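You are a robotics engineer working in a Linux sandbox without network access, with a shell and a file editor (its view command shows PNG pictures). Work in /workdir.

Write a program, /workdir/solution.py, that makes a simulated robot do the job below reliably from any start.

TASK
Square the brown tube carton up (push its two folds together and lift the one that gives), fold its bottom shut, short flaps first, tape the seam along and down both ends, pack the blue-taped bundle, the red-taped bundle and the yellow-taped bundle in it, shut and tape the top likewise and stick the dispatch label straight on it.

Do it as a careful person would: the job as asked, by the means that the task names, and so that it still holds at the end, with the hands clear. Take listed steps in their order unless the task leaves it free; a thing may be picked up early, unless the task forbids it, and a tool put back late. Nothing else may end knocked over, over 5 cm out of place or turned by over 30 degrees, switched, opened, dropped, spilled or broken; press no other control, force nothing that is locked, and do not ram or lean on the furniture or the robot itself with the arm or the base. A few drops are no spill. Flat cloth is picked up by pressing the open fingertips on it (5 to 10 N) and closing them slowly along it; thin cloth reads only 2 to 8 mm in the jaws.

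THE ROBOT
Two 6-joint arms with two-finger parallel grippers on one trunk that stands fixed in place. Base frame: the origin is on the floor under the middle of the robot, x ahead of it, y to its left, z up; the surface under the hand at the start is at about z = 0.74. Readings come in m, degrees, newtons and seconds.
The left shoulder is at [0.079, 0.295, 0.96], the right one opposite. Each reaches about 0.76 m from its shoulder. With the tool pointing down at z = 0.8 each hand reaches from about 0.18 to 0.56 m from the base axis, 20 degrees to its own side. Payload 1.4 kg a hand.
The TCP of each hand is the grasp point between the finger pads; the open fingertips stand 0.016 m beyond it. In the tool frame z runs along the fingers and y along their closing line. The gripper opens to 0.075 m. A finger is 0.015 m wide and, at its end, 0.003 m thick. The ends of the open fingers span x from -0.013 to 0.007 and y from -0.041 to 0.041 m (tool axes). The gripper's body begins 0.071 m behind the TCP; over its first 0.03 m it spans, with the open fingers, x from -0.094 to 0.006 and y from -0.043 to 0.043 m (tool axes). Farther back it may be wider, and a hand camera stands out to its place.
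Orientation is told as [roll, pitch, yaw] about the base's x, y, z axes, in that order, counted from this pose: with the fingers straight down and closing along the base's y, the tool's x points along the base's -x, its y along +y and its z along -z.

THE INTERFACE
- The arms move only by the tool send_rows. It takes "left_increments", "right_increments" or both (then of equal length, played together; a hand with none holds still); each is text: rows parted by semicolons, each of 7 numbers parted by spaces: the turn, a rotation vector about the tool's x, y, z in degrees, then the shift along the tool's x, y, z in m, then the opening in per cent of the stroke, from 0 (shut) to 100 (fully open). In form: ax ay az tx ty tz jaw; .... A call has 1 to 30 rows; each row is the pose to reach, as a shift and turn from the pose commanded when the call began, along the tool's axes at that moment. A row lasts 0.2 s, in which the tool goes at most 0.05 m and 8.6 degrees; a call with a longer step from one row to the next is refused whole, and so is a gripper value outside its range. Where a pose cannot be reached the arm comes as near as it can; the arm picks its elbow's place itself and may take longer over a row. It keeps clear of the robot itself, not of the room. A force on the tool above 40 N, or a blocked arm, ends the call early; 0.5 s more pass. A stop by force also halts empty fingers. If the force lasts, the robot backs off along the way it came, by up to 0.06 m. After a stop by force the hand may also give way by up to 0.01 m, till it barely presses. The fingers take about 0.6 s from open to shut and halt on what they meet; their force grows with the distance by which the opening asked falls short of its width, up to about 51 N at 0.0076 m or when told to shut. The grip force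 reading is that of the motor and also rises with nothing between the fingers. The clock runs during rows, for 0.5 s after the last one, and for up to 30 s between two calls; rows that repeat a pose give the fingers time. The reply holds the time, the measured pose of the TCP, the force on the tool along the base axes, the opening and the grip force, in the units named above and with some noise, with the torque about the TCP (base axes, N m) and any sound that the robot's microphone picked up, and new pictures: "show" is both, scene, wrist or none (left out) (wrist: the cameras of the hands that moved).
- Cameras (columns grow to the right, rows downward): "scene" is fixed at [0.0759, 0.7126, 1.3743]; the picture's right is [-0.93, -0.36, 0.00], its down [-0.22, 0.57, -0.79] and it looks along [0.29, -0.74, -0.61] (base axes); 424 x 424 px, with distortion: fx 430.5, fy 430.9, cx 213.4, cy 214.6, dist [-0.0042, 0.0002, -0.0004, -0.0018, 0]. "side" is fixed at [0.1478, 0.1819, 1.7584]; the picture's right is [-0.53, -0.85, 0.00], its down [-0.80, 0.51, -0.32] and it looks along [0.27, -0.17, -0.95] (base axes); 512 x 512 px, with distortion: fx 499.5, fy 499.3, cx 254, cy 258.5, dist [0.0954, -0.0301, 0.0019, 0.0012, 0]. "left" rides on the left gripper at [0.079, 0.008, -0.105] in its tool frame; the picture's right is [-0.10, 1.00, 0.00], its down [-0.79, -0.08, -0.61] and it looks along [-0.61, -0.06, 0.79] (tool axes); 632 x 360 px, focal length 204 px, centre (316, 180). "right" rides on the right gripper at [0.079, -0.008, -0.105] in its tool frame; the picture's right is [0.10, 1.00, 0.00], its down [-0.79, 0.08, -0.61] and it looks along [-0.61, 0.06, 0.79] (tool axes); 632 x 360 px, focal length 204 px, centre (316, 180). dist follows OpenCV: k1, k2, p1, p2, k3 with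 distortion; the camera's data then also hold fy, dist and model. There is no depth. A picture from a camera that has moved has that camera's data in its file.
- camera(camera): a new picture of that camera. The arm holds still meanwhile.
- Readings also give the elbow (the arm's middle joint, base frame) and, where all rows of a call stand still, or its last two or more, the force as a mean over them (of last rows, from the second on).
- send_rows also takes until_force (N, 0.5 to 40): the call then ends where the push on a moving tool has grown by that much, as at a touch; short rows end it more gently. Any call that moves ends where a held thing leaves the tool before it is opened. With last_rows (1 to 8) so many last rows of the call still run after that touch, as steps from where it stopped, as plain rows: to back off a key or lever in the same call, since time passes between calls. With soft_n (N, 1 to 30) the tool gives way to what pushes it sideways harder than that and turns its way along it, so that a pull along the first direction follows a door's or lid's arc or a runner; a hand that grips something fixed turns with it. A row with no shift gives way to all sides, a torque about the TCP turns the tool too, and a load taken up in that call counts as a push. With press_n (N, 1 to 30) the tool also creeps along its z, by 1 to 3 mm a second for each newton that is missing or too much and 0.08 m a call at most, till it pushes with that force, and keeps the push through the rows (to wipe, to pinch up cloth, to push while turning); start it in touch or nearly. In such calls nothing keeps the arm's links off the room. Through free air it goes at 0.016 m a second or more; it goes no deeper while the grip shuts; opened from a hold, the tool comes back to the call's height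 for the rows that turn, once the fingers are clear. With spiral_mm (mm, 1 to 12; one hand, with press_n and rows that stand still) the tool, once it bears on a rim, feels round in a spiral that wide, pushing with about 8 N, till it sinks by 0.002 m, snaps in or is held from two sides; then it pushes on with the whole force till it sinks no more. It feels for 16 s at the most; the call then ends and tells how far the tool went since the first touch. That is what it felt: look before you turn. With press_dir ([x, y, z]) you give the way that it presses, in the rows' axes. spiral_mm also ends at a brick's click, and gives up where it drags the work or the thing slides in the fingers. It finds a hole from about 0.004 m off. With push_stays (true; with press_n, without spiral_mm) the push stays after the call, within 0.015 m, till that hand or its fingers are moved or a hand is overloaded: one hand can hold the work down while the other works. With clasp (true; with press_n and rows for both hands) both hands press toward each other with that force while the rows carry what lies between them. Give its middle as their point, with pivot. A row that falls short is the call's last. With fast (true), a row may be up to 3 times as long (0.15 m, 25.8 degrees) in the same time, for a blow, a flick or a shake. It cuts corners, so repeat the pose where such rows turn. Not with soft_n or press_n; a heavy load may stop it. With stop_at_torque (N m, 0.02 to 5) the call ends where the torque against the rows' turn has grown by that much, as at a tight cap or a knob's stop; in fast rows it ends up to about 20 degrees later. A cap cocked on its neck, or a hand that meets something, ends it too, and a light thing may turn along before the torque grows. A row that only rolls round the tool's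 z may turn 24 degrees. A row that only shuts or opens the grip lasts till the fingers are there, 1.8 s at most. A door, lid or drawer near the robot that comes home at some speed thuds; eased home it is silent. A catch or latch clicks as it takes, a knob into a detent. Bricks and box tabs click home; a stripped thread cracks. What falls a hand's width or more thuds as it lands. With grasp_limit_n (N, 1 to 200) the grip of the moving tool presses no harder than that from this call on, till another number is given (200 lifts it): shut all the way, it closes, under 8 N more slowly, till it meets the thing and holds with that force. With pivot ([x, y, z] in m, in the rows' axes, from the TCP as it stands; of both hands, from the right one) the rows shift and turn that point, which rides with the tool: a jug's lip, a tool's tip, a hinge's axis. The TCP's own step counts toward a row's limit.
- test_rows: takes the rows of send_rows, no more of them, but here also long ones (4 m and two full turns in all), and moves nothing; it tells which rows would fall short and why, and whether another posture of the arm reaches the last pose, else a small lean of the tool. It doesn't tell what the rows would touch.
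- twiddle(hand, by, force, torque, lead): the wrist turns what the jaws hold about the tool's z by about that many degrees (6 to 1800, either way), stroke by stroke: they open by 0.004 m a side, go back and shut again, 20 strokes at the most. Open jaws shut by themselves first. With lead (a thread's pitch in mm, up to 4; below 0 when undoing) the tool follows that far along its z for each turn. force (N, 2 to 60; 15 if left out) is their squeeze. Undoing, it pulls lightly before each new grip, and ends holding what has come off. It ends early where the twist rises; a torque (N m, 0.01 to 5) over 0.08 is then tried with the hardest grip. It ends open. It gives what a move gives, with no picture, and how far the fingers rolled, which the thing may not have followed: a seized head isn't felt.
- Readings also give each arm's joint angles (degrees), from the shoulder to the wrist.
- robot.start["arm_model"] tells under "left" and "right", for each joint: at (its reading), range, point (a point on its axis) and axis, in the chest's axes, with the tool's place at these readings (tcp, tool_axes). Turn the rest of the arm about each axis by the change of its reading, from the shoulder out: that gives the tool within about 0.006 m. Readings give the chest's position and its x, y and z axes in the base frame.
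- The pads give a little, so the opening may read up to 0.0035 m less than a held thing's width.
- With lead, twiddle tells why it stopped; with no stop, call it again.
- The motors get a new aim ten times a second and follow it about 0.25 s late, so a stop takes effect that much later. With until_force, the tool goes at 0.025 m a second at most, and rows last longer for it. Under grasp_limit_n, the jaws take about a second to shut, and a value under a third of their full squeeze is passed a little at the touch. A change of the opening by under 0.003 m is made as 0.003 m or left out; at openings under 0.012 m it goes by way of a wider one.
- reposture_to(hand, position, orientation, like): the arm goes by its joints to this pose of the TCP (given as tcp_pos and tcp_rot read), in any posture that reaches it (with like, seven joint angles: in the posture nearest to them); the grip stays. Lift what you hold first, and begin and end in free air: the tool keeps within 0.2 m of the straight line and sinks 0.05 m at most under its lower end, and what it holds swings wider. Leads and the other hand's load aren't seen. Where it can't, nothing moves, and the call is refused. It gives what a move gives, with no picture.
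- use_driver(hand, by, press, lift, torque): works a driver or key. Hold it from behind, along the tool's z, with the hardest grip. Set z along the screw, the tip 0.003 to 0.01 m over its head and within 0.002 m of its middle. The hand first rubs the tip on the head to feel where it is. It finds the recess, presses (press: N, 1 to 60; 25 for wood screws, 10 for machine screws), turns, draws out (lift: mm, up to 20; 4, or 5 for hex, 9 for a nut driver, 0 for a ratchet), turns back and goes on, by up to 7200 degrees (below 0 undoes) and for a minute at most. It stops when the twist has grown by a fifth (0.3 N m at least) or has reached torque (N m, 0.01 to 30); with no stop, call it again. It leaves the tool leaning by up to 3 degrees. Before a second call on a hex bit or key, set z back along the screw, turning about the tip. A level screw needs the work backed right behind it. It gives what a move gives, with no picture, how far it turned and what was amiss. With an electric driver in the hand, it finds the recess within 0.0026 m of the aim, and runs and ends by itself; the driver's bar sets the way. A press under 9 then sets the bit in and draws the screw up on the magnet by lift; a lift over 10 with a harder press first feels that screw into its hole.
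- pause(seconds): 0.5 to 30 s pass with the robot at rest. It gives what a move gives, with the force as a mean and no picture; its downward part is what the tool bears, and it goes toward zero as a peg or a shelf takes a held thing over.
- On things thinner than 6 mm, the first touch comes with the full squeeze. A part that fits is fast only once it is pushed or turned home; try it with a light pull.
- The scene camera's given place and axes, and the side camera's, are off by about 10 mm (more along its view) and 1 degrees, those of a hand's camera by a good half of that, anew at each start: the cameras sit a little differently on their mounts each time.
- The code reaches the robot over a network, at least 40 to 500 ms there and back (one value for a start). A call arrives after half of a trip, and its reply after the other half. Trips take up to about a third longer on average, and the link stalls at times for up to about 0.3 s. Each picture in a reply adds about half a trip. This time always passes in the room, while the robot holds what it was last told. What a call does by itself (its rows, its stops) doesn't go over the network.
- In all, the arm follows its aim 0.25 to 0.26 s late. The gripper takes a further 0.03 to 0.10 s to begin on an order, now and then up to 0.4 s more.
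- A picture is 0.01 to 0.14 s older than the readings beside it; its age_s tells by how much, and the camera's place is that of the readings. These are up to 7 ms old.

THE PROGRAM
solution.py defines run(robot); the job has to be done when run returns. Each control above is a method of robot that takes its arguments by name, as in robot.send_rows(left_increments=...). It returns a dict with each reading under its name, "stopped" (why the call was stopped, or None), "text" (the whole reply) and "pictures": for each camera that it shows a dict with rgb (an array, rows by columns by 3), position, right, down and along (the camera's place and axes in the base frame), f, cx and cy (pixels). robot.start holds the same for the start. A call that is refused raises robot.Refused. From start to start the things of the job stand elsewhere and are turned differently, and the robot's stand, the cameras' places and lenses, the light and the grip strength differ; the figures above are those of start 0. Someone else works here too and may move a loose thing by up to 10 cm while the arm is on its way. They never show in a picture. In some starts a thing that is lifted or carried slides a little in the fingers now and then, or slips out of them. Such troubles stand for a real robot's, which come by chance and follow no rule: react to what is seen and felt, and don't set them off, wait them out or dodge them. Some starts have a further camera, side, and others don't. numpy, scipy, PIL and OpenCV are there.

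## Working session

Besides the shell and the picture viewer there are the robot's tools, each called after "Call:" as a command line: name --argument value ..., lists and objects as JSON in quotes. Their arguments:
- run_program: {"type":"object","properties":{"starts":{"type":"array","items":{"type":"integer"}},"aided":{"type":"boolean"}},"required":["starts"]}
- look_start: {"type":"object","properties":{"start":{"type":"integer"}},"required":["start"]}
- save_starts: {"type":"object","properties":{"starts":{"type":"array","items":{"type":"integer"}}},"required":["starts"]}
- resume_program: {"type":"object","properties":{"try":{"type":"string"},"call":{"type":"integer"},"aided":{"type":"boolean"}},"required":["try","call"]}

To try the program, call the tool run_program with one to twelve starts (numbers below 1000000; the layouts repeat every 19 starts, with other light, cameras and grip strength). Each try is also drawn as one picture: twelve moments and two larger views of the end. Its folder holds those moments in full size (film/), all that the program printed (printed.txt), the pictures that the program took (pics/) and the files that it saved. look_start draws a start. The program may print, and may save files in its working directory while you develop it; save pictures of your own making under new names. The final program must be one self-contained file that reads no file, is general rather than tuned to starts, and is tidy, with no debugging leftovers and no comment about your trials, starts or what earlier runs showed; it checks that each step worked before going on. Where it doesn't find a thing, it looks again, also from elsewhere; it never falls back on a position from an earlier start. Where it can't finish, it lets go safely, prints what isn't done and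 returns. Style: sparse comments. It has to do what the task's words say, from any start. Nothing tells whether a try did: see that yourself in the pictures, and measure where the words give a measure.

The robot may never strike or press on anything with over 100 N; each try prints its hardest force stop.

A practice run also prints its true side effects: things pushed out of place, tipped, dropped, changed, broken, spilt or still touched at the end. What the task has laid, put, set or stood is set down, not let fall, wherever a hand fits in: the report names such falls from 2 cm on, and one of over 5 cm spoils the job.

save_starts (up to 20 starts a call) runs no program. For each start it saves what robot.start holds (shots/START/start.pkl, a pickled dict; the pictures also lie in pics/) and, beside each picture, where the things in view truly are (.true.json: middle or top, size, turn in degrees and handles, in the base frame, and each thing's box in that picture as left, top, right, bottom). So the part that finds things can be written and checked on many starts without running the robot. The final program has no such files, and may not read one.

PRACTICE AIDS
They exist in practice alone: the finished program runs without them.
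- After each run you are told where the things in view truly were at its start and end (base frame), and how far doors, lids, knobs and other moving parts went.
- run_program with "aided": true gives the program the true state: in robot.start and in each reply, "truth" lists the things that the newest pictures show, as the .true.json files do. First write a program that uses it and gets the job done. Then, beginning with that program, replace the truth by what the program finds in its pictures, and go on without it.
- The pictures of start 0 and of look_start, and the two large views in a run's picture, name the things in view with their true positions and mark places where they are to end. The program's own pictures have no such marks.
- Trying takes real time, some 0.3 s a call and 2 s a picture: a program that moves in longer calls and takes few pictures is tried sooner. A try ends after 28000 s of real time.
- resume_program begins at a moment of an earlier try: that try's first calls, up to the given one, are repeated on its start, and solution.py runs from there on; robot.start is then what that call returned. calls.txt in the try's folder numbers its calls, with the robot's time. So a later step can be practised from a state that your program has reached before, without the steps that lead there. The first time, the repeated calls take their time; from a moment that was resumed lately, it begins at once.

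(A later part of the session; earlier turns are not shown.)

```bash
cd /workdir && wc -l src/*.py dev/*.py && cat src/10_geometry.py src/20_arm.py
```

```text
   196 src/10_geometry.py
   162 src/20_arm.py
   159 src/30_motion.py
   221 src/40_sight.py
   129 src/50_things.py
   225 src/60_looking.py
   202 src/65_planning.py
   298 src/70_opening.py
   297 src/80_closing.py
   174 src/90_packing.py
    47 dev/dev.py
    33 dev/guard.py
    87 dev/runner.py
    13 dev/survey.py
  2243 total
"""Squares a tube carton up, tapes its bottom, packs three bundles, tapes its top and labels it."""
import math
from types import SimpleNamespace

import cv2
import numpy as np
from scipy.sparse.csgraph import shortest_path
from scipy.spatial.transform import Rotation


class Trouble(Exception):
    """A step did not work."""


# ---------------------------------------------------------------- geometry (metres and degrees; all of it takes arrays)

UP = np.array([0.0, 0.0, 1.0])
TABLE = 0.74


def vec(*parts):
    return np.stack(np.broadcast_arrays(*parts), -1).astype(float)


def column(*values):
    """Moments of a motion, laid across the candidates of a search."""
    return np.array(values, float)[:, None]


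def norm(v):
    return np.linalg.norm(v, axis=-1)


def unit(v):
    return v / (norm(v)[..., None] + 1e-12)


def sin(deg):
    return np.sin(np.radians(deg))


def cos(deg):
    return np.cos(np.radians(deg))


def wrap(deg, period=360.0):
    return (deg + period / 2) % period - period / 2


def heading(v):
    return np.degrees(np.arctan2(v[..., 1], v[..., 0]))


def least(*scores):
    """For each candidate, its worst score over all moments."""
    return np.min(np.broadcast_arrays(*[s.min(0) if np.ndim(s) > 1 else s for s in scores]), 0)


def spin(axis, deg):
    R = np.zeros(np.shape(deg) + (3, 3))
    i, j = (axis + 1) % 3, (axis + 2) % 3
    R[..., axis, axis] = 1
    R[..., i, i] = R[..., j, j] = cos(deg)
    R[..., j, i] = sin(deg)
    R[..., i, j] = -R[..., j, i]
    return R


def rx(deg):
    return spin(0, deg)


def ry(deg):
    return spin(1, deg)


def rz(deg):
    return spin(2, deg)


def act(R, v):
    v = np.asarray(v, float)
    return v @ R.T if R.ndim == 2 else np.einsum("...ij,...j->...i", R, v)


def flip(R):
    return np.swapaxes(R, -1, -2)


def rotvec(R):
    return Rotation.from_matrix(np.array(R).reshape(-1, 3, 3)).as_rotvec(degrees=True).reshape(R.shape[:-1])


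def from_rotvec(v):
    return Rotation.from_rotvec(np.array(v, float).reshape(-1, 3), degrees=True).as_matrix().reshape(np.shape(v) + (3,))


class Pose:
    def __init__(self, p=(0, 0, 0), R=np.eye(3)):
        self.p, self.R = np.asarray(p, float), np.asarray(R, float)

    def __matmul__(self, other):
        if isinstance(other, Pose):
            return Pose(self @ other.p, self.R @ other.R)
        return act(self.R, other) + self.p

    def listed(self):
        shape = np.broadcast_shapes(self.p.shape[:-1], self.R.shape[:-2])
        places = np.broadcast_to(self.p, shape + (3,)).reshape(-1, 3)
        return [Pose(p, R) for p, R in zip(places, np.broadcast_to(self.R, shape + (3, 3)).reshape(-1, 3, 3))]

    def inv(self):
        return Pose(-act(flip(self.R), self.p), flip(self.R))

    def moved(self, x=0.0, y=0.0, z=0.0):
        return Pose(self.p + vec(x, y, z), self.R)

    def along(self, x=0.0, y=0.0, z=0.0):
        return Pose(self @ vec(x, y, z), self.R)

    def turned(self, R):
        return Pose(self.p, self.R @ R)

    def blend(self, other, share):
        share = np.asarray(share, float)[..., None]
        return Pose(self.p + share * (other.p - self.p), self.R @ from_rotvec(share * rotvec(flip(self.R) @ other.R)))

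    def gap(self, other):
        return norm(other.p - self.p), norm(rotvec(flip(self.R) @ other.R))

    @property
    def yaw(self):
        return heading(self.R[..., 0])


def spot(x, y, yaw, z=TABLE):
    return Pose(vec(x, y, z), rz(yaw))


def stacked(poses):
    return Pose([pose.p for pose in poses], [pose.R for pose in poses])


def nudge(values):
    return Pose(values[:3], from_rotvec(values[3:6]))


class Box:
    def __init__(self, pose, low, high):
        self.pose, self.half = pose.along(*np.add(low, high) / 2), np.subtract(high, low) / 2

    def distance(self, points):
        """From points, which run along their last axis but one, to the box; negative inside."""
        x, y, z = (points[..., k] - np.float32(self.pose.p[..., k, None]) for k in range(3))
        R, half = np.float32(self.pose.R)[..., None], np.float32(self.half)
        a, b, c = (np.abs(x * R[..., 0, k, :] + y * R[..., 1, k, :] + z * R[..., 2, k, :]) - half[k] for k in range(3))
        outside = np.sqrt(np.maximum(a, 0) ** 2 + np.maximum(b, 0) ** 2 + np.maximum(c, 0) ** 2)
        return outside + np.minimum(np.maximum(np.maximum(a, b), c), 0)

    def points(self, count=(2, 2, 2)):
        grid = vec(*np.meshgrid(*[np.linspace(-h, h, n) if n > 1 else [0] for h, n in zip(self.half, count)])).reshape(-1, 3)
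        return self.pose.p[..., None, :] + grid @ flip(self.pose.R)

    def hit(self, origin, rays):
        """How far each ray gets before it enters the box."""
        start, rays = self.pose.inv() @ origin, rays @ self.pose.R + 1e-9
        a, b = (-self.half - start) / rays, (self.half - start) / rays
        near, far = np.minimum(a, b).max(-1), np.maximum(a, b).min(-1)
        return np.where((near < far) & (near > 0), near, np.inf)


def spans(ranges):
    """A range is (low, wished, high[, weight]) or a fixed value. Gives the free ones' columns, and a way to name values."""
    free = {name: (*r, 4.0)[:4] for name, r in ranges.items() if isinstance(r, tuple)}
    return *np.array(list(free.values()), float).T, lambda values: SimpleNamespace(**{**ranges, **dict(zip(free, values))})


def search(score, enough=25.0, effort=1, **ranges):
    """Values whose scores are all good and that stay near the wished ones."""
    low, wished, high, weight, named = spans(ranges)
    rng = np.random.default_rng(1)
    count = 40 * len(low) * effort
    trials = np.vstack([np.clip(wished, low, high), rng.uniform(low, high, (2 * count, len(low)))])
    kept = np.zeros((0, len(low) + 2))
    for step in range(5 + 2 * effort):
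        scores = np.array([np.broadcast_to(part, len(trials)) for part in score(named(trials.T))])
        worth = np.where(scores > 0, -enough * np.expm1(-2 * np.abs(scores) / enough), 3 * scores).sum(0)
        worth -= (2 * (trials - wished) / (high - low + 1e-9)) ** 2 @ weight
        kept = np.vstack([kept, np.column_stack([trials, scores.min(0), worth])])
        kept = kept[np.argsort(-kept[:, -1])[:count // 10]]
        a, b, c = kept[rng.integers(len(kept), size=(3, count)), :-2]
        noise = rng.normal(size=a.shape) * (high - low) * 0.12 * 0.7 ** step
        trials = np.clip(a + 0.5 * (b - c) + noise * (rng.random(a.shape) < 0.5), low, high)
    best = named(kept[0, :-2])
    best.ease = kept[0, -2]
    return best


# ---------------------------------------------------------------- the arms' build

HANDS = ("left", "right")
OTHER = {"left": "right", "right": "left"}
ROOT = {"left": vec(0.06, 0.3, 0.96), "right": vec(0.06, -0.3, 0.96)}
UPPER, FORE, FORE_BEND = 0.264, math.hypot(0.245, 0.06), math.atan2(0.06, 0.245)
WRIST_LINK, WRIST_TO_TCP = 0.074, vec(0.044, 0, 0.1663)
LOW, HIGH = vec(-148, -88, 2, -88, -88, -118), vec(148, 118, 175, 88, 88, 118)
DOWN = np.diag([-1.0, 1.0, -1.0])
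STROKE = 0.075

# Points of the tool: the fingertips, the fingers' straight edge, the camera's front.
TIP, EDGE, LENS = vec(-0.002, 0, 0.016), vec(0.007, 0, -0.012), vec(0.085, 0, -0.103)

STIFFNESS = np.radians([80, 80, 80, 11, 10, 10])
FRICTION_LAG = vec(0.2, 0.42, 0.1, 0.15, 0.17, 0.18)
LAG_SPREAD = vec(0.25, 0.45, 0.3, 0.3, 0.3, 0.3)
LINK_GIVE = vec(0, 0.03, 0.02, 0.42, 0.45, 0.4)


def aim(yaw, lean=0.0, roll=0.0):
    """Fingers down with the camera behind them, leant toward the heading yaw, then rolled about themselves."""
    return rz(yaw) @ ry(-lean) @ DOWN @ rz(roll)


def with_point(point, place, R):
    """The tool's pose that has one of its points at a place."""
    return Pose(place - act(R, point), R)


def forward(hand, q):
    """The tool's pose, and a point and the axis of each joint."""
    R1 = rz(q[..., 0])
    R3 = R1 @ ry(q[..., 1] + q[..., 2] - 90)
    R4 = R3 @ ry(q[..., 3])
    R = R4 @ rz(q[..., 4]) @ rx(q[..., 5]) @ ry(90)
    shoulder = ROOT[hand] + 0.02 * R1[..., 0]
    elbow = shoulder + UPPER * (R1 @ ry(q[..., 1]))[..., 2]
    knuckle = elbow + R3 @ vec(0.245, 0, 0.06)
    wrist = knuckle + WRIST_LINK * R4[..., 0]
    points = np.stack([shoulder - 0.02 * R1[..., 0], shoulder, elbow, knuckle, wrist, wrist], -2)
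    axes = np.stack([R1[..., 2], R1[..., 1], R1[..., 1], R1[..., 1], R4[..., 2], R[..., 2]], -2)
    return Pose(wrist + R @ WRIST_TO_TCP, R), points, axes


def tool_at(hand, q):
    return forward(hand, q)[0]


def solve(hand, pose):
    """The joint angles for a pose, and the reach that is left."""
    wx, wy, wz = np.moveaxis(pose.p - pose.R @ WRIST_TO_TCP - ROOT[hand], -1, 0)
    q1 = np.arctan2(wy, wx)
    c, s = np.cos(q1), np.sin(q1)
    across = [c * pose.R[..., 1, k] - s * pose.R[..., 0, k] for k in range(3)]
    pitch = np.arctan2(-pose.R[..., 2, 2], c * pose.R[..., 0, 2] + s * pose.R[..., 1, 2])
    r = np.hypot(wx, wy) - 0.02 - WRIST_LINK * np.cos(pitch)
    z = wz + WRIST_LINK * np.sin(pitch)
    d = np.hypot(r, z)
    bend = np.arccos(np.clip((d * d - UPPER ** 2 - FORE ** 2) / (2 * UPPER * FORE), -1, 0.995))
    q2 = np.arctan2(r, z) - np.arctan2(FORE * np.sin(bend), UPPER + FORE * np.cos(bend))
    q3 = bend + FORE_BEND
    q = vec(q1, q2, q3, pitch - q2 - q3 + math.pi / 2, np.arcsin(np.clip(across[2], -1, 1)), np.arctan2(across[0], across[1]))
    return wrap(np.degrees(q)), UPPER + FORE - 0.004 - d


def levers(hand, q, point):
    """The joint torques for a unit force along each base axis at a point of the tool."""
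    tool, points, axes = forward(hand, q)
    return np.cross(axes, (tool @ point)[..., None, :] - points)


def pushing(hand, pose, force, point=TIP):
    """The command under which the soft arm stands at this pose while it pushes with this force."""
    q = solve(hand, pose)[0]
    return tool_at(hand, q + act(levers(hand, q, point), force) / STIFFNESS)


def sag(hand, q):
    """How far the links bend under their own weight, which the readings do not show."""
    tool, points, axes = forward(hand, q)
    middles = (points[..., 1:5, :] + points[..., 2:, :]) / 2
    centres = np.concatenate([middles, (tool @ vec(-0.03, 0, -0.1))[..., None, :]], -2)
    weights = np.triu(np.tile(vec(13.7, 9.8, 4.5, 3.9, 8.8), (6, 1)), -1)
    arms = np.cross(axes[..., None, :], centres[..., None, :, :] - points[..., None, :])[..., 2]
    return -(arms * weights).sum(-1) * LINK_GIVE


# ---------------------------------------------------------------- room to move

FINGER = np.array([(-0.003, 0, 0.009, 0.007), (-0.008, 0.001, -0.008, 0.011), (-0.022, 0.004, -0.026, 0.014),
                   (-0.044, 0.008, -0.045, 0.015), (-0.010, 0.008, -0.050, 0.015), (-0.080, 0.013, -0.058, 0.012)])
HAND = np.array([(x, y, -0.086, 0.016) for x in (-0.079, -0.044, -0.009) for y in (-0.034, 0.034)]
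                + [(-0.044, 0, -0.125, 0.034), (0.04, 0, -0.122, 0.01), (0.087, 0, -0.113, 0.019)])
WRIST = np.array([(0.074, 0, 0, 0.036), (0.08, 0, 0.03, 0.03), (0.071, 0, 0.065, 0.037)])
FOREARM = np.array([(0.248, 0, 0.057, 0.05), (0.2, 0, 0.062, 0.043), (0.15, 0, 0.066, 0.037), (0.1, 0, 0.06, 0.038), (0.032, 0, 0.054, 0.066)])
UPPER_ARM = np.array([(0, 0, 0.26, 0.047), (0, 0, 0.18, 0.058), (0, 0, 0.1, 0.055), (0, 0, 0.03, 0.06)])
FINGERS, GRIPPER = 2 * len(FINGER), 2 * len(FINGER) + len(HAND)
NOTHING = np.zeros((0, 4))
ARM_GAP = 0.008
SWEEP = vec(7, 7, 6, 4.5, 3.5, 2)
TABLE_TOP = Box(Pose(), (-1, -2, TABLE - 1), (2, 2, TABLE))
TRUNK = [Box(Pose(), (-0.06, -0.41, 0.775), (0.18, 0.41, 0.835)), Box(Pose(), (-0.082, -0.035, 0.8), (-0.012, 0.035, 1.8))] + [
    Box(Pose(root), (-0.05, -0.05, -0.13), (0.05, 0.05, 0.04)) for root in ROOT.values()]


class Stance:
    """An arm at some joint angles, as balls that fill its fingers, its hand, what it holds and its links."""

    def __init__(self, hand, q, jaw=0.0, held=NOTHING, reach=1.0):
        self.hand, self.q, self.reach = hand, q, reach
        tool, points, _ = forward(hand, q)
        finger, base = FINGER + vec(0, jaw * STROKE / 200, 0, 0), rz(q[..., 0])
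        links = [(tool.p, tool.R, np.vstack([finger, finger * vec(1, -1, 1, 1), HAND, held])),
                 (points[..., 3, :], base @ ry(q[..., 1:4].sum(-1) - 90), WRIST),
                 (points[..., 2, :], base @ ry(q[..., 1:3].sum(-1) - 90), FOREARM), (points[..., 1, :], base @ ry(q[..., 1]), UPPER_ARM)]
        centres = np.concatenate([p[..., None, :] + balls[:, :3] @ flip(R) for p, R, balls in links], -2)
        self.centres = np.moveaxis(np.ascontiguousarray(np.moveaxis(centres, -1, 0), np.float32), 0, -1)
        self.radii = np.float32(np.concatenate([balls[:, 3] for _, _, balls in links]))

    def gap(self, box, first=0):
        return 1000 * (box.distance(self.centres[..., first:-3, :]) - self.radii[first:-3]).min(-1)

    def apart(self, other):
        a, b = np.ascontiguousarray(self.centres), other.centres
        squares = (a * a).sum(-1)[..., None] + (b * b).sum(-1)[..., None, :] - 2 * a @ np.ascontiguousarray(flip(b))
        gaps = np.sqrt(np.abs(squares)) - (self.radii[:, None] + other.radii)
        return 1000 * (gaps.reshape(*gaps.shape[:-2], -1).min(-1) - ARM_GAP)


def route(clearance, a, b, gap=25.0):
    """Joint angles that lead from a to b clear of everything, or None."""
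    rng = np.random.default_rng(0)
    first, last = clearance(a) - 2, clearance(b) - 2
    far = lambda u, v: norm((u - v) * SWEEP)
    free = lambda q: clearance(q) > np.minimum(gap, np.minimum(first + 0.1 * far(q, a), last + 0.1 * far(q, b)))
    line = lambda u, v: np.linspace(u, v, 2 + int(far(u, v) / 6))
    if free(line(a, b)).all():
        return [a, b]
    for count in (120, 450):
        clouds = ((a, 20), (b, 20), (a, 60), (b, 60), ((a + b) / 2, 110))
        nodes = np.vstack([centre + rng.normal(size=(count, 6)) * size / SWEEP for centre, size in clouds])
        nodes = np.vstack([a, b, nodes[free(nodes)][:900]])
        cost = far(nodes[:, None], nodes) ** 1.3 + 60
        checked = set()
        for _ in range(count):
            before = shortest_path(cost, indices=0, return_predecessors=True)[1]
            way = [1]
            while way[0] > 0:
                way.insert(0, before[way[0]])
            if way[0] < 0:
                break
            edges = set(zip(way, way[1:]))
            blocked = {edge for edge in edges - checked if not free(line(*nodes[list(edge)])).all()}
            if not blocked:
                return list(nodes[way])
            checked |= edges - blocked
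            for i, j in blocked:
                cost[i, j] = cost[j, i] = 0
    return None
```

```bash
cd /workdir && cat src/30_motion.py src/40_sight.py
```

```text
# ---------------------------------------------------------------- motion

class Arms:
    """Moves the arms in true coordinates: the joints' offsets are taken off orders and put on readings."""

    def __init__(self, robot):
        self.robot, self.reply = robot, robot.start
        self.offset = {hand: np.zeros(6) for hand in HANDS}
        self.told = {hand: self.reading(hand) for hand in HANDS}
        self.jaw = {hand: min(100.0, 100 * self.width(hand) / STROKE) for hand in HANDS}
        self.held = {hand: NOTHING for hand in HANDS}
        self.load = {hand: (0.0, TIP) for hand in HANDS}
        self.adrift = set(HANDS)
        self.boxes = {"trunk": TRUNK}
        self.heard = ""

    def reading(self, hand):
        R = Rotation.from_euler("xyz", self.reply[hand + "_tcp_rot"], degrees=True).as_matrix()
        return Pose(self.reply[hand + "_tcp_pos"], R @ DOWN)

    def width(self, hand):
        return self.reply[hand + "_width"]

    def true_joints(self, hand, pose):
        q = solve(hand, pose)[0] + self.offset[hand]
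        return q + sag(hand, q)

    def hold(self, hand, grip=Pose(), balls=NOTHING, weight=0.0):
        """Notes what the hand carries: the tool's pose and some balls, both in the thing's axes."""
        self.held[hand] = np.column_stack([grip.inv() @ balls[:, :3], balls[:, 3]])
        self.load[hand] = (weight, grip.inv() @ vec(0, 0, 0.025))

    def give(self, hand, q):
        weight, middle = self.load[hand]
        return act(levers(hand, q, middle), weight * UP) / STIFFNESS

    def orders(self, hand, path):
        """What to command for a path; each joint is aimed a little beyond its goal, to make up for its friction."""
        before, lag = self.true_joints(hand, self.reading(hand)), 0.0
        for q in [solve(hand, pose)[0] for part in path for pose in part.listed()]:
            before, lag = q, np.clip(lag + 6 * (q - before), -1, 1)
            yield tool_at(hand, np.clip(q + lag * FRICTION_LAG + self.give(hand, q) - sag(hand, q) - self.offset[hand], LOW + 0.5, HIGH - 0.5))

    def tool(self, hand):
        return tool_at(hand, self.true_joints(hand, self.reading(hand)))

    def aimed_joints(self, hand):
        q = self.true_joints(hand, self.told[hand])
        return q - self.give(hand, q)

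    def aimed(self, hand):
        return tool_at(hand, self.aimed_joints(hand))

    def felt(self, hand, point=TIP):
        """The force with which that point of the tool pushes, from how far the joints give."""
        q = self.true_joints(hand, self.reading(hand))
        give = (self.aimed_joints(hand) - q) / LAG_SPREAD
        return np.linalg.lstsq(levers(hand, q, point) / (STIFFNESS * LAG_SPREAD)[:, None], give, rcond=None)[0]

    def stance(self, hand, pose=None, jaw=0.0, held=NOTHING):
        if pose is None:
            return Stance(hand, self.true_joints(hand, self.reading(hand)), self.jaw[hand], self.held[hand])
        q, reach = solve(hand, pose)
        return Stance(hand, q, jaw, held, reach)

    def obstacles(self, *without):
        return [box for name, group in self.boxes.items() if name not in without for box in group]

    def ease(self, *stances, beside=None, touch=(), avoid=(), without=()):
        """The least gap in mm, where a degree to a joint's limit counts as three; the fingers may touch some boxes."""
        boxes = self.obstacles("carton", *without)
        scores = [stances[0].apart(other) for other in (*stances[1:], beside) if other]
        for s in stances:
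            q = s.q - self.offset[s.hand]
            scores += [5 + 3 * np.minimum(q - LOW, HIGH - q).min(-1), 4 + 1500 * s.reach]
            scores += [s.gap(box) for box in (*boxes, *avoid)] + [s.gap(box, FINGERS) for box in (TABLE_TOP, *touch)]
        return least(*scores)

    def send(self, rows, **options):
        count = len(next(iter(rows.values())))
        for first in range(0, count, 30):
            parts, texts = {hand: todo[first:first + 30] for hand, todo in rows.items()}, {}
            for hand, part in parts.items():
                steps = self.told[hand].inv() @ stacked([pose for pose, _ in part])
                texts[hand + "_increments"] = ";".join("%.3f %.3f %.3f %.5f %.5f %.5f %.1f" % (*turn, *shift, jaw)
                                                       for turn, shift, (_, jaw) in zip(rotvec(steps.R), steps.p, part))
            self.reply = self.robot.send_rows(**texts, **options)
            self.heard += "".join(line for line in self.reply["text"].splitlines() if line.startswith("heard"))
            for hand, part in parts.items():
                self.told[hand], self.jaw[hand] = part[-1]
            if self.reply["stopped"] or "out of reach" in self.reply["text"]:
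                self.told.update({hand: self.reading(hand) for hand in rows})
                self.adrift.update(rows)
                raise Trouble("a move was cut short (%s)" % (self.reply["stopped"] or "out of reach"))

    def move(self, speed=0.1, turn=30.0, jaw=None, **paths):
        """The hands pass their poses in step."""
        paths = {hand: [self.told[hand], *self.orders(hand, path if isinstance(path, list) else [path])] for hand, path in paths.items()}
        rows = {hand: [] for hand in paths}
        for k in range(1, max(map(len, paths.values()))):
            legs = {hand: (path[min(k, len(path)) - 1], path[min(k, len(path) - 1)]) for hand, path in paths.items()}
            far, turned = np.max([a.gap(b) for a, b in legs.values()], 0)
            count = max(1, math.ceil(5 * max(far / speed, turned / turn)))
            for hand, (a, b) in legs.items():
                opening = (jaw or {}).get(hand, self.jaw[hand])
                rows[hand] += [(pose, opening) for pose in a.blend(b, np.arange(1, count + 1) / count).listed()]
        self.send(rows)

    def grip(self, hand, jaw, force=200):
        if jaw != self.jaw[hand]:
            self.send({hand: [(self.told[hand], jaw)]}, grasp_limit_n=force)

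    def exact(self, tolerance=0.0012, speed=0.05, **poses):
        """Brings the tools closely to their poses in free air."""
        for _ in range(3):
            if poses:
                self.move(speed, **poses)
            poses = {hand: pose for hand, pose in poses.items() if (np.abs(self.tool(hand).p - pose.p) > tolerance).any()}

    def feel_table(self, **poses):
        """Presses fingertips lightly on the table. Gives for each hand how much higher than reckoned it meets it."""
        self.move(0.05, **{hand: [pose.moved(z=0.008), pushing(hand, pose, -3 * UP)] for hand, pose in poses.items()})
        errors = {hand: (self.tool(hand) @ TIP - pose @ TIP)[2] for hand, pose in poses.items()}
        return {hand: error if error > -0.007 else 0.0 for hand, error in errors.items()}

    def anchor(self, hand):
        """After a stop the commanded pose is known only roughly; an absolute order settles it."""
        try:
            self.reply = self.robot.reposture_to(hand=hand, position=list(self.reply[hand + "_tcp_pos"]),
                                                 orientation=list(self.reply[hand + "_tcp_rot"]),
                                                 like=list(self.reply[hand + "_joint angles"]))
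            self.adrift.discard(hand)
        except self.robot.Refused:
            pass

    def go(self, hand, goal, speed=0.24, without=()):
        """Travels to a pose round whatever is in the way."""
        if hand in self.adrift:
            self.told[hand] = self.reading(hand)
            self.anchor(hand)
        other = self.stance(OTHER[hand])
        boxes = [TABLE_TOP, *self.obstacles(*without)]

        def clearance(q):
            s, read = Stance(hand, q, self.jaw[hand], self.held[hand]), q - self.offset[hand]
            return np.min([6 * np.minimum(read - LOW, HIGH - read).min(-1), s.apart(other)] + [s.gap(box) for box in boxes], 0)

        way = route(clearance, self.stance(hand).q, solve(hand, goal)[0])
        if way is None:
            raise Trouble("no way for the %s hand" % hand)
        poses, speed = [], min(speed, 0.15) if self.load[hand][0] else speed
        for a, b in zip(way, way[1:]):
            fine = np.linspace(a, b, 21)
            far, turned = 20 * np.max(tool_at(hand, fine[:-1]).gap(tool_at(hand, fine[1:])), 1)
            count = max(1, math.ceil(max(far / 0.19, turned / 33) / speed))
            poses += [tool_at(hand, np.linspace(a, b, count + 1)[1:]), tool_at(hand, b)]
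        self.move(0.245, 42, **{hand: poses[:-1]})


# ---------------------------------------------------------------- sight

CARD_COLOUR = vec(166, 136, 98)
TINTS = {
    "card": lambda r, g, b, s: np.minimum((r - b) / s - 0.055, 0.33 - (r - b) / s) / 0.06,
    "white": lambda r, g, b, s: np.minimum((b - 125) / 50, (0.09 - np.abs(r - b) / s) / 0.03),
    "orange": lambda r, g, b, s: np.minimum((r - b) / s - 0.22, (r - g) / s - 0.085) / 0.05,
    "red": lambda r, g, b, s: np.minimum((r - g) / s - 0.1, (r - g - 2.5 * (g - b)) / s - 0.02) / 0.05,
    "yellow": lambda r, g, b, s: np.minimum((g - b - 1.3 * (r - g)) / s - 0.025, (r - b) / s - 0.065) / 0.03,
    "green": lambda r, g, b, s: np.minimum((g - r) / s - 0.006, (g - b) / s + 0.004) / 0.016,
    "blue": lambda r, g, b, s: ((b - r) / s - 0.13) / 0.08,
}


def slab(pose, low, high):
    return pose @ np.array([(x, y, z) for x in (low[0], high[0]) for y in (low[1], high[1]) for z in (low[2], high[2])])


def drum(pose, radius, low, high, sides=20):
    turns = np.arange(sides) * 360 / sides
    return pose @ np.vstack([vec(radius * cos(turns), radius * sin(turns), z) for z in (low, high)])


def gripper_solids(width):
    """The gripper as its own camera sees it, in tool axes."""
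    finger = np.array([(0.007, -0.002, 0.017), (-0.01, -0.002, 0.017), (0.007, 0.004, 0.017), (0.006, 0.013, -0.02),
                       (0.006, -0.002, -0.07), (0.006, 0.024, -0.058), (0.006, 0.02, -0.072), (-0.055, -0.002, -0.052)])
    return [(finger + vec(0, width / 2, 0)) * vec(1, side, 1) for side in (1, -1)] + [
        slab(Pose(), (-0.09, -0.046, -0.12), (0.007, 0.046, -0.063))]


def pick(image, spots, outside=0.0):
    spots = np.float32(spots)
    return cv2.remap(image, spots[..., 0], spots[..., 1], cv2.INTER_LINEAR, borderValue=outside)


class View:
    """A picture, the place of its camera, and what hides things in it."""

    def __init__(self, camera, picture, readings, widths):
        self.camera, self.raw, self.readings, self.widths = camera, picture["rgb"], readings, widths
        u, _, v = np.linalg.svd(np.column_stack([picture["right"], picture["down"], picture["along"]]))
        self.pose = self.given = Pose(picture["position"], u @ v)
        self.mount = readings[camera].inv() @ self.given if camera in HANDS else None
        self.focal = vec(picture["f"], picture.get("fy", picture["f"]))
        self.centre = vec(picture["cx"], picture["cy"]) - 0.5
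        self.dist = picture.get("dist")
        self.size = self.raw.shape[:2]

    def develop(self, gain, balls, boxes, solids):
        self.rgb, self.tints = np.float32(self.raw * gain), {}
        rows, columns = np.mgrid[1.5:self.size[0]:4, 1.5:self.size[1]:4]
        rays = unit(vec((columns - self.centre[0]) / self.focal[0], (rows - self.centre[1]) / self.focal[1], 1)) @ self.pose.R.T
        offsets = balls[:, :3] - self.pose.p
        along = rays @ offsets.T
        front = np.where((along > 0) & (norm(offsets) ** 2 - along ** 2 < balls[:, 3] ** 2), along, 9).min(-1)
        for box in boxes:
            front = np.minimum(front, box.hit(self.pose.p, rays))
        front[self.paint(solids, 4) > 0] = 0
        self.front = cv2.erode(np.float32(front), np.ones((3, 3), np.uint8))

    def project(self, points, pose=None):
        pose = pose or self.pose
        local = (points - pose.p) @ pose.R
        xy = local[..., :2] / np.maximum(local[..., 2:], 0.005)
        if self.dist is not None:
            k1, k2, p1, p2, k3 = self.dist
            x, y = xy[..., 0], xy[..., 1]
            r = np.minimum(x * x + y * y, 0.7)
            grow = 1 + r * (k1 + r * (k2 + r * k3))
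            xy = vec(x * grow + 2 * p1 * x * y + p2 * (r + 2 * x * x), y * grow + p1 * (r + 2 * y * y) + 2 * p2 * x * y)
        return xy * self.focal + self.centre

    def depth(self, points):
        return (points - self.pose.p) @ self.pose.R[:, 2]

    def sees(self, points):
        spots = self.project(points)
        inside = ((spots > 3) & (spots < vec(*self.size[::-1]) - 4)).all(-1) & (self.depth(points) > 0.02)
        cells = np.where(inside[..., None], spots // 4, 0).astype(int)
        return inside & (norm(points - self.pose.p) < self.front[cells[..., 1], cells[..., 0]] + 0.01)

    def paint(self, solids, shrink=1):
        mask = np.zeros([math.ceil((n - (shrink - 1) / 2) / shrink) for n in self.size], np.uint8)
        for solid in solids:
            depth = self.depth(solid) - 0.01
            if (depth < 0).any():
                cuts = [a + (b - a) * da / (da - db) for a, da in zip(solid, depth) for b, db in zip(solid, depth) if da > 0 > db]
                solid = np.array([*solid[depth > 0], *cuts])
            if len(solid):
                spots = (self.project(solid) + 0.5) / shrink - 0.5
                cv2.fillConvexPoly(mask, cv2.convexHull(np.int32(spots * 16)), 1, shift=4)
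        return mask

    def tint(self, colour):
        """For each pixel, how surely it has that colour."""
        if colour not in self.tints:
            r, g, b = np.moveaxis(cv2.GaussianBlur(self.rgb, (0, 0), 0.7), -1, 0)
            self.tints[colour] = np.float32(np.clip(TINTS.get(colour, colour)(r, g, b, r + g + b + 30), 0, 1))
        return self.tints[colour]


def evidence(views, colour, points):
    """For an array of points, from -1 to 1: how surely the cameras see that colour there."""
    total = weights = 0
    for view in views:
        rays = points - view.pose.p
        weight = view.sees(points) * np.abs(rays[..., 2]) / norm(rays) ** 3
        total = total + weight * (2 * pick(view.tint(colour), view.project(points)) - 1)
        weights = weights + weight
    return total / (weights + 0.05)


CELL = 0.005
PLAN = vec(*np.meshgrid(np.arange(0, 1.0, CELL), np.arange(-0.85, 0.85, CELL), indexing="ij"), 0)


def find(views, probes, yaws, allowed=True):
    """The place on the table, and its score, where some probes (colour, x, y, z, weight) fit best."""
    pad, (rows, columns) = 80, PLAN.shape[:2]
    maps = {key: np.pad(np.float32(evidence(views, key[0], PLAN + UP * (TABLE + key[1]))), pad)
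            for key in {(colour, z) for colour, _, _, z, _ in probes}}
    best = (-np.inf, None)
    for yaw in yaws:
        total = np.where(allowed, np.zeros((rows, columns), np.float32), -np.inf)
        for colour, x, y, z, weight in probes:
            i, j = np.round(rz(yaw)[:2, :2] @ (x, y) / CELL).astype(int) + pad
            total += weight * maps[colour, z][i:i + rows, j:j + columns]
        total = cv2.blur(np.maximum(total, -1000), (3, 3))
        if total.max() > best[0]:
            best = total.max(), (*PLAN[np.unravel_index(total.argmax(), total.shape)][:2], yaw)
    return np.array(best[1]), best[0] / sum(abs(probe[4]) for probe in probes)


def outline(view, solids, step=4.0):
    """Points on the outline of some convex solids: two corners, the share between them, and the outward normal."""
    first, found = 0, []
    for solid in solids:
        spots = view.project(solid)
        if (view.depth(solid) > 0.02).all():
            hull = cv2.convexHull(np.float32(spots), returnPoints=False).ravel()
            for i, j in zip(hull, np.roll(hull, -1)):
                along = spots[j] - spots[i]
                length = math.hypot(*along)
                count = min(int(length / step + 0.6), 100)
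                found += [(first + i, first + j, (k + 0.5) / count, along[1] / length, -along[0] / length) for k in range(count)]
        first += len(solid)
    found = np.array(found).reshape(-1, 5)
    if not len(found):
        return found
    points = between(np.vstack(solids), found)
    covered = pick(view.paint(solids), (view.project(points) + 2.5 * found[:, 3:])[None])[0] > 0
    return found[view.sees(points) & ~covered]


def between(corners, samples):
    a, b = corners[samples[:, 0].astype(int)], corners[samples[:, 1].astype(int)]
    return a + samples[:, 2:3] * (b - a)


def seek(view, colour, spots, normals, reach):
    """How far along each normal the colour ends, and how clearly."""
    t = np.arange(-reach - 3, reach + 3.01, 0.5)
    profile = pick(view.tint(colour), spots[:, None] + t[:, None] * normals[:, None], np.nan)
    side = 6 if reach > 5 else 4
    step = np.nan_to_num(cv2.filter2D(profile, -1, np.float32([[1] * side + [0] + [-1] * side]) / side)[:, 6:-6])
    best = (step * (1 - 0.3 * (t[6:-6] / reach) ** 2)).argmax(1)
    shift, clear = t[6:-6][best], step[np.arange(len(best)), best]
    t = np.arange(-2.5, 2.51, 0.5)
    colours = pick(view.rgb, spots[:, None] + (shift[:, None] + t)[..., None] * normals[:, None])
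    inner, outer = colours[:, :2].mean(1), colours[:, -2:].mean(1)
    share = np.einsum("ntc,nc->nt", colours - outer[:, None], inner - outer) / (((inner - outer) ** 2).sum(1)[:, None] + 1)
    return shift + 0.5 * (np.clip(share, 0, 1).sum(1) - len(t) / 2), clear


def adjust(model, start, spread, views, reaches=(16, 8, 4, 3), cameras=None, usual=None):
    """Fits a model's outlines to pictures. model(values) gives (colour, solids) pairs, cameras(values) the views' poses."""
    spread = np.array(spread, float)
    start, x = (np.array(start, float), np.zeros(len(start))) if usual is None else (usual, (start - usual) / spread)
    poses_at = lambda x: cameras(start + x * spread) if cameras else [view.pose for view in views]
    for reach in reaches:
        marks, tried = [], np.zeros(len(views))
        shapes = model(start + x * spread)
        for k, (view, pose) in enumerate(zip(views, poses_at(x))):
            view.pose = pose
            for n, (colour, solids) in enumerate(shapes):
                samples = outline(view, solids)
                if len(samples):
                    spots = view.project(between(np.vstack(solids), samples))
                    shift, clear = seek(view, colour, spots, samples[:, 3:], reach)
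                    marks.append((k, n, samples[clear > 0.4], ((spots * samples[:, 3:]).sum(1) + shift)[clear > 0.4]))
                    tried[k] += len(samples)

        def misses(x):
            corners, poses = [np.vstack(solids) for _, solids in model(start + x * spread)], poses_at(x)
            return np.concatenate([np.zeros(0)] + [(views[k].project(between(corners[n], samples), poses[k]) * samples[:, 3:]).sum(1)
                                                   - edge for k, n, samples, edge in marks])

        miss = misses(x)
        slope = np.column_stack([(misses(x + d) - miss) / 0.001 for d in 0.001 * np.eye(len(x))])
        change = np.zeros(len(x))
        for scale in np.geomspace(reach, max(reach / 6, 1.0), 8):
            weight = 1 / (1 + ((miss + slope @ change) / scale) ** 2) ** 2 / (3 * scale) ** 2
            normal = slope.T @ (slope * weight[:, None]) + np.eye(len(x))
            change = -np.linalg.solve(normal, slope.T @ (weight * miss) + x)
        x = x + change
    owners = np.array([k for k, _, samples, _ in marks for _ in samples], int)
    matched = np.bincount(owners[np.abs(misses(x)) < 2.5], minlength=len(views))
    return SimpleNamespace(values=start + x * spread, doubt=np.sqrt(np.diag(np.linalg.inv(normal))) * spread,
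                           matched=matched.sum(), share=matched.sum() / max(tried.sum(), 1), shares=(matched + 3) / (tried + 4))


def overlap(views, colour, solids):
    """How much more of a model's silhouette lies on its colour than off it."""
    total = 0.0
    for view in views:
        shown = view.front > norm(np.vstack(solids).mean(0) - view.pose.p)
        total += ((2 * view.tint(colour)[1::4, 1::4][:len(shown), :shown.shape[1]] - 1) * shown * view.paint(solids, 4)).sum()
    return total
```

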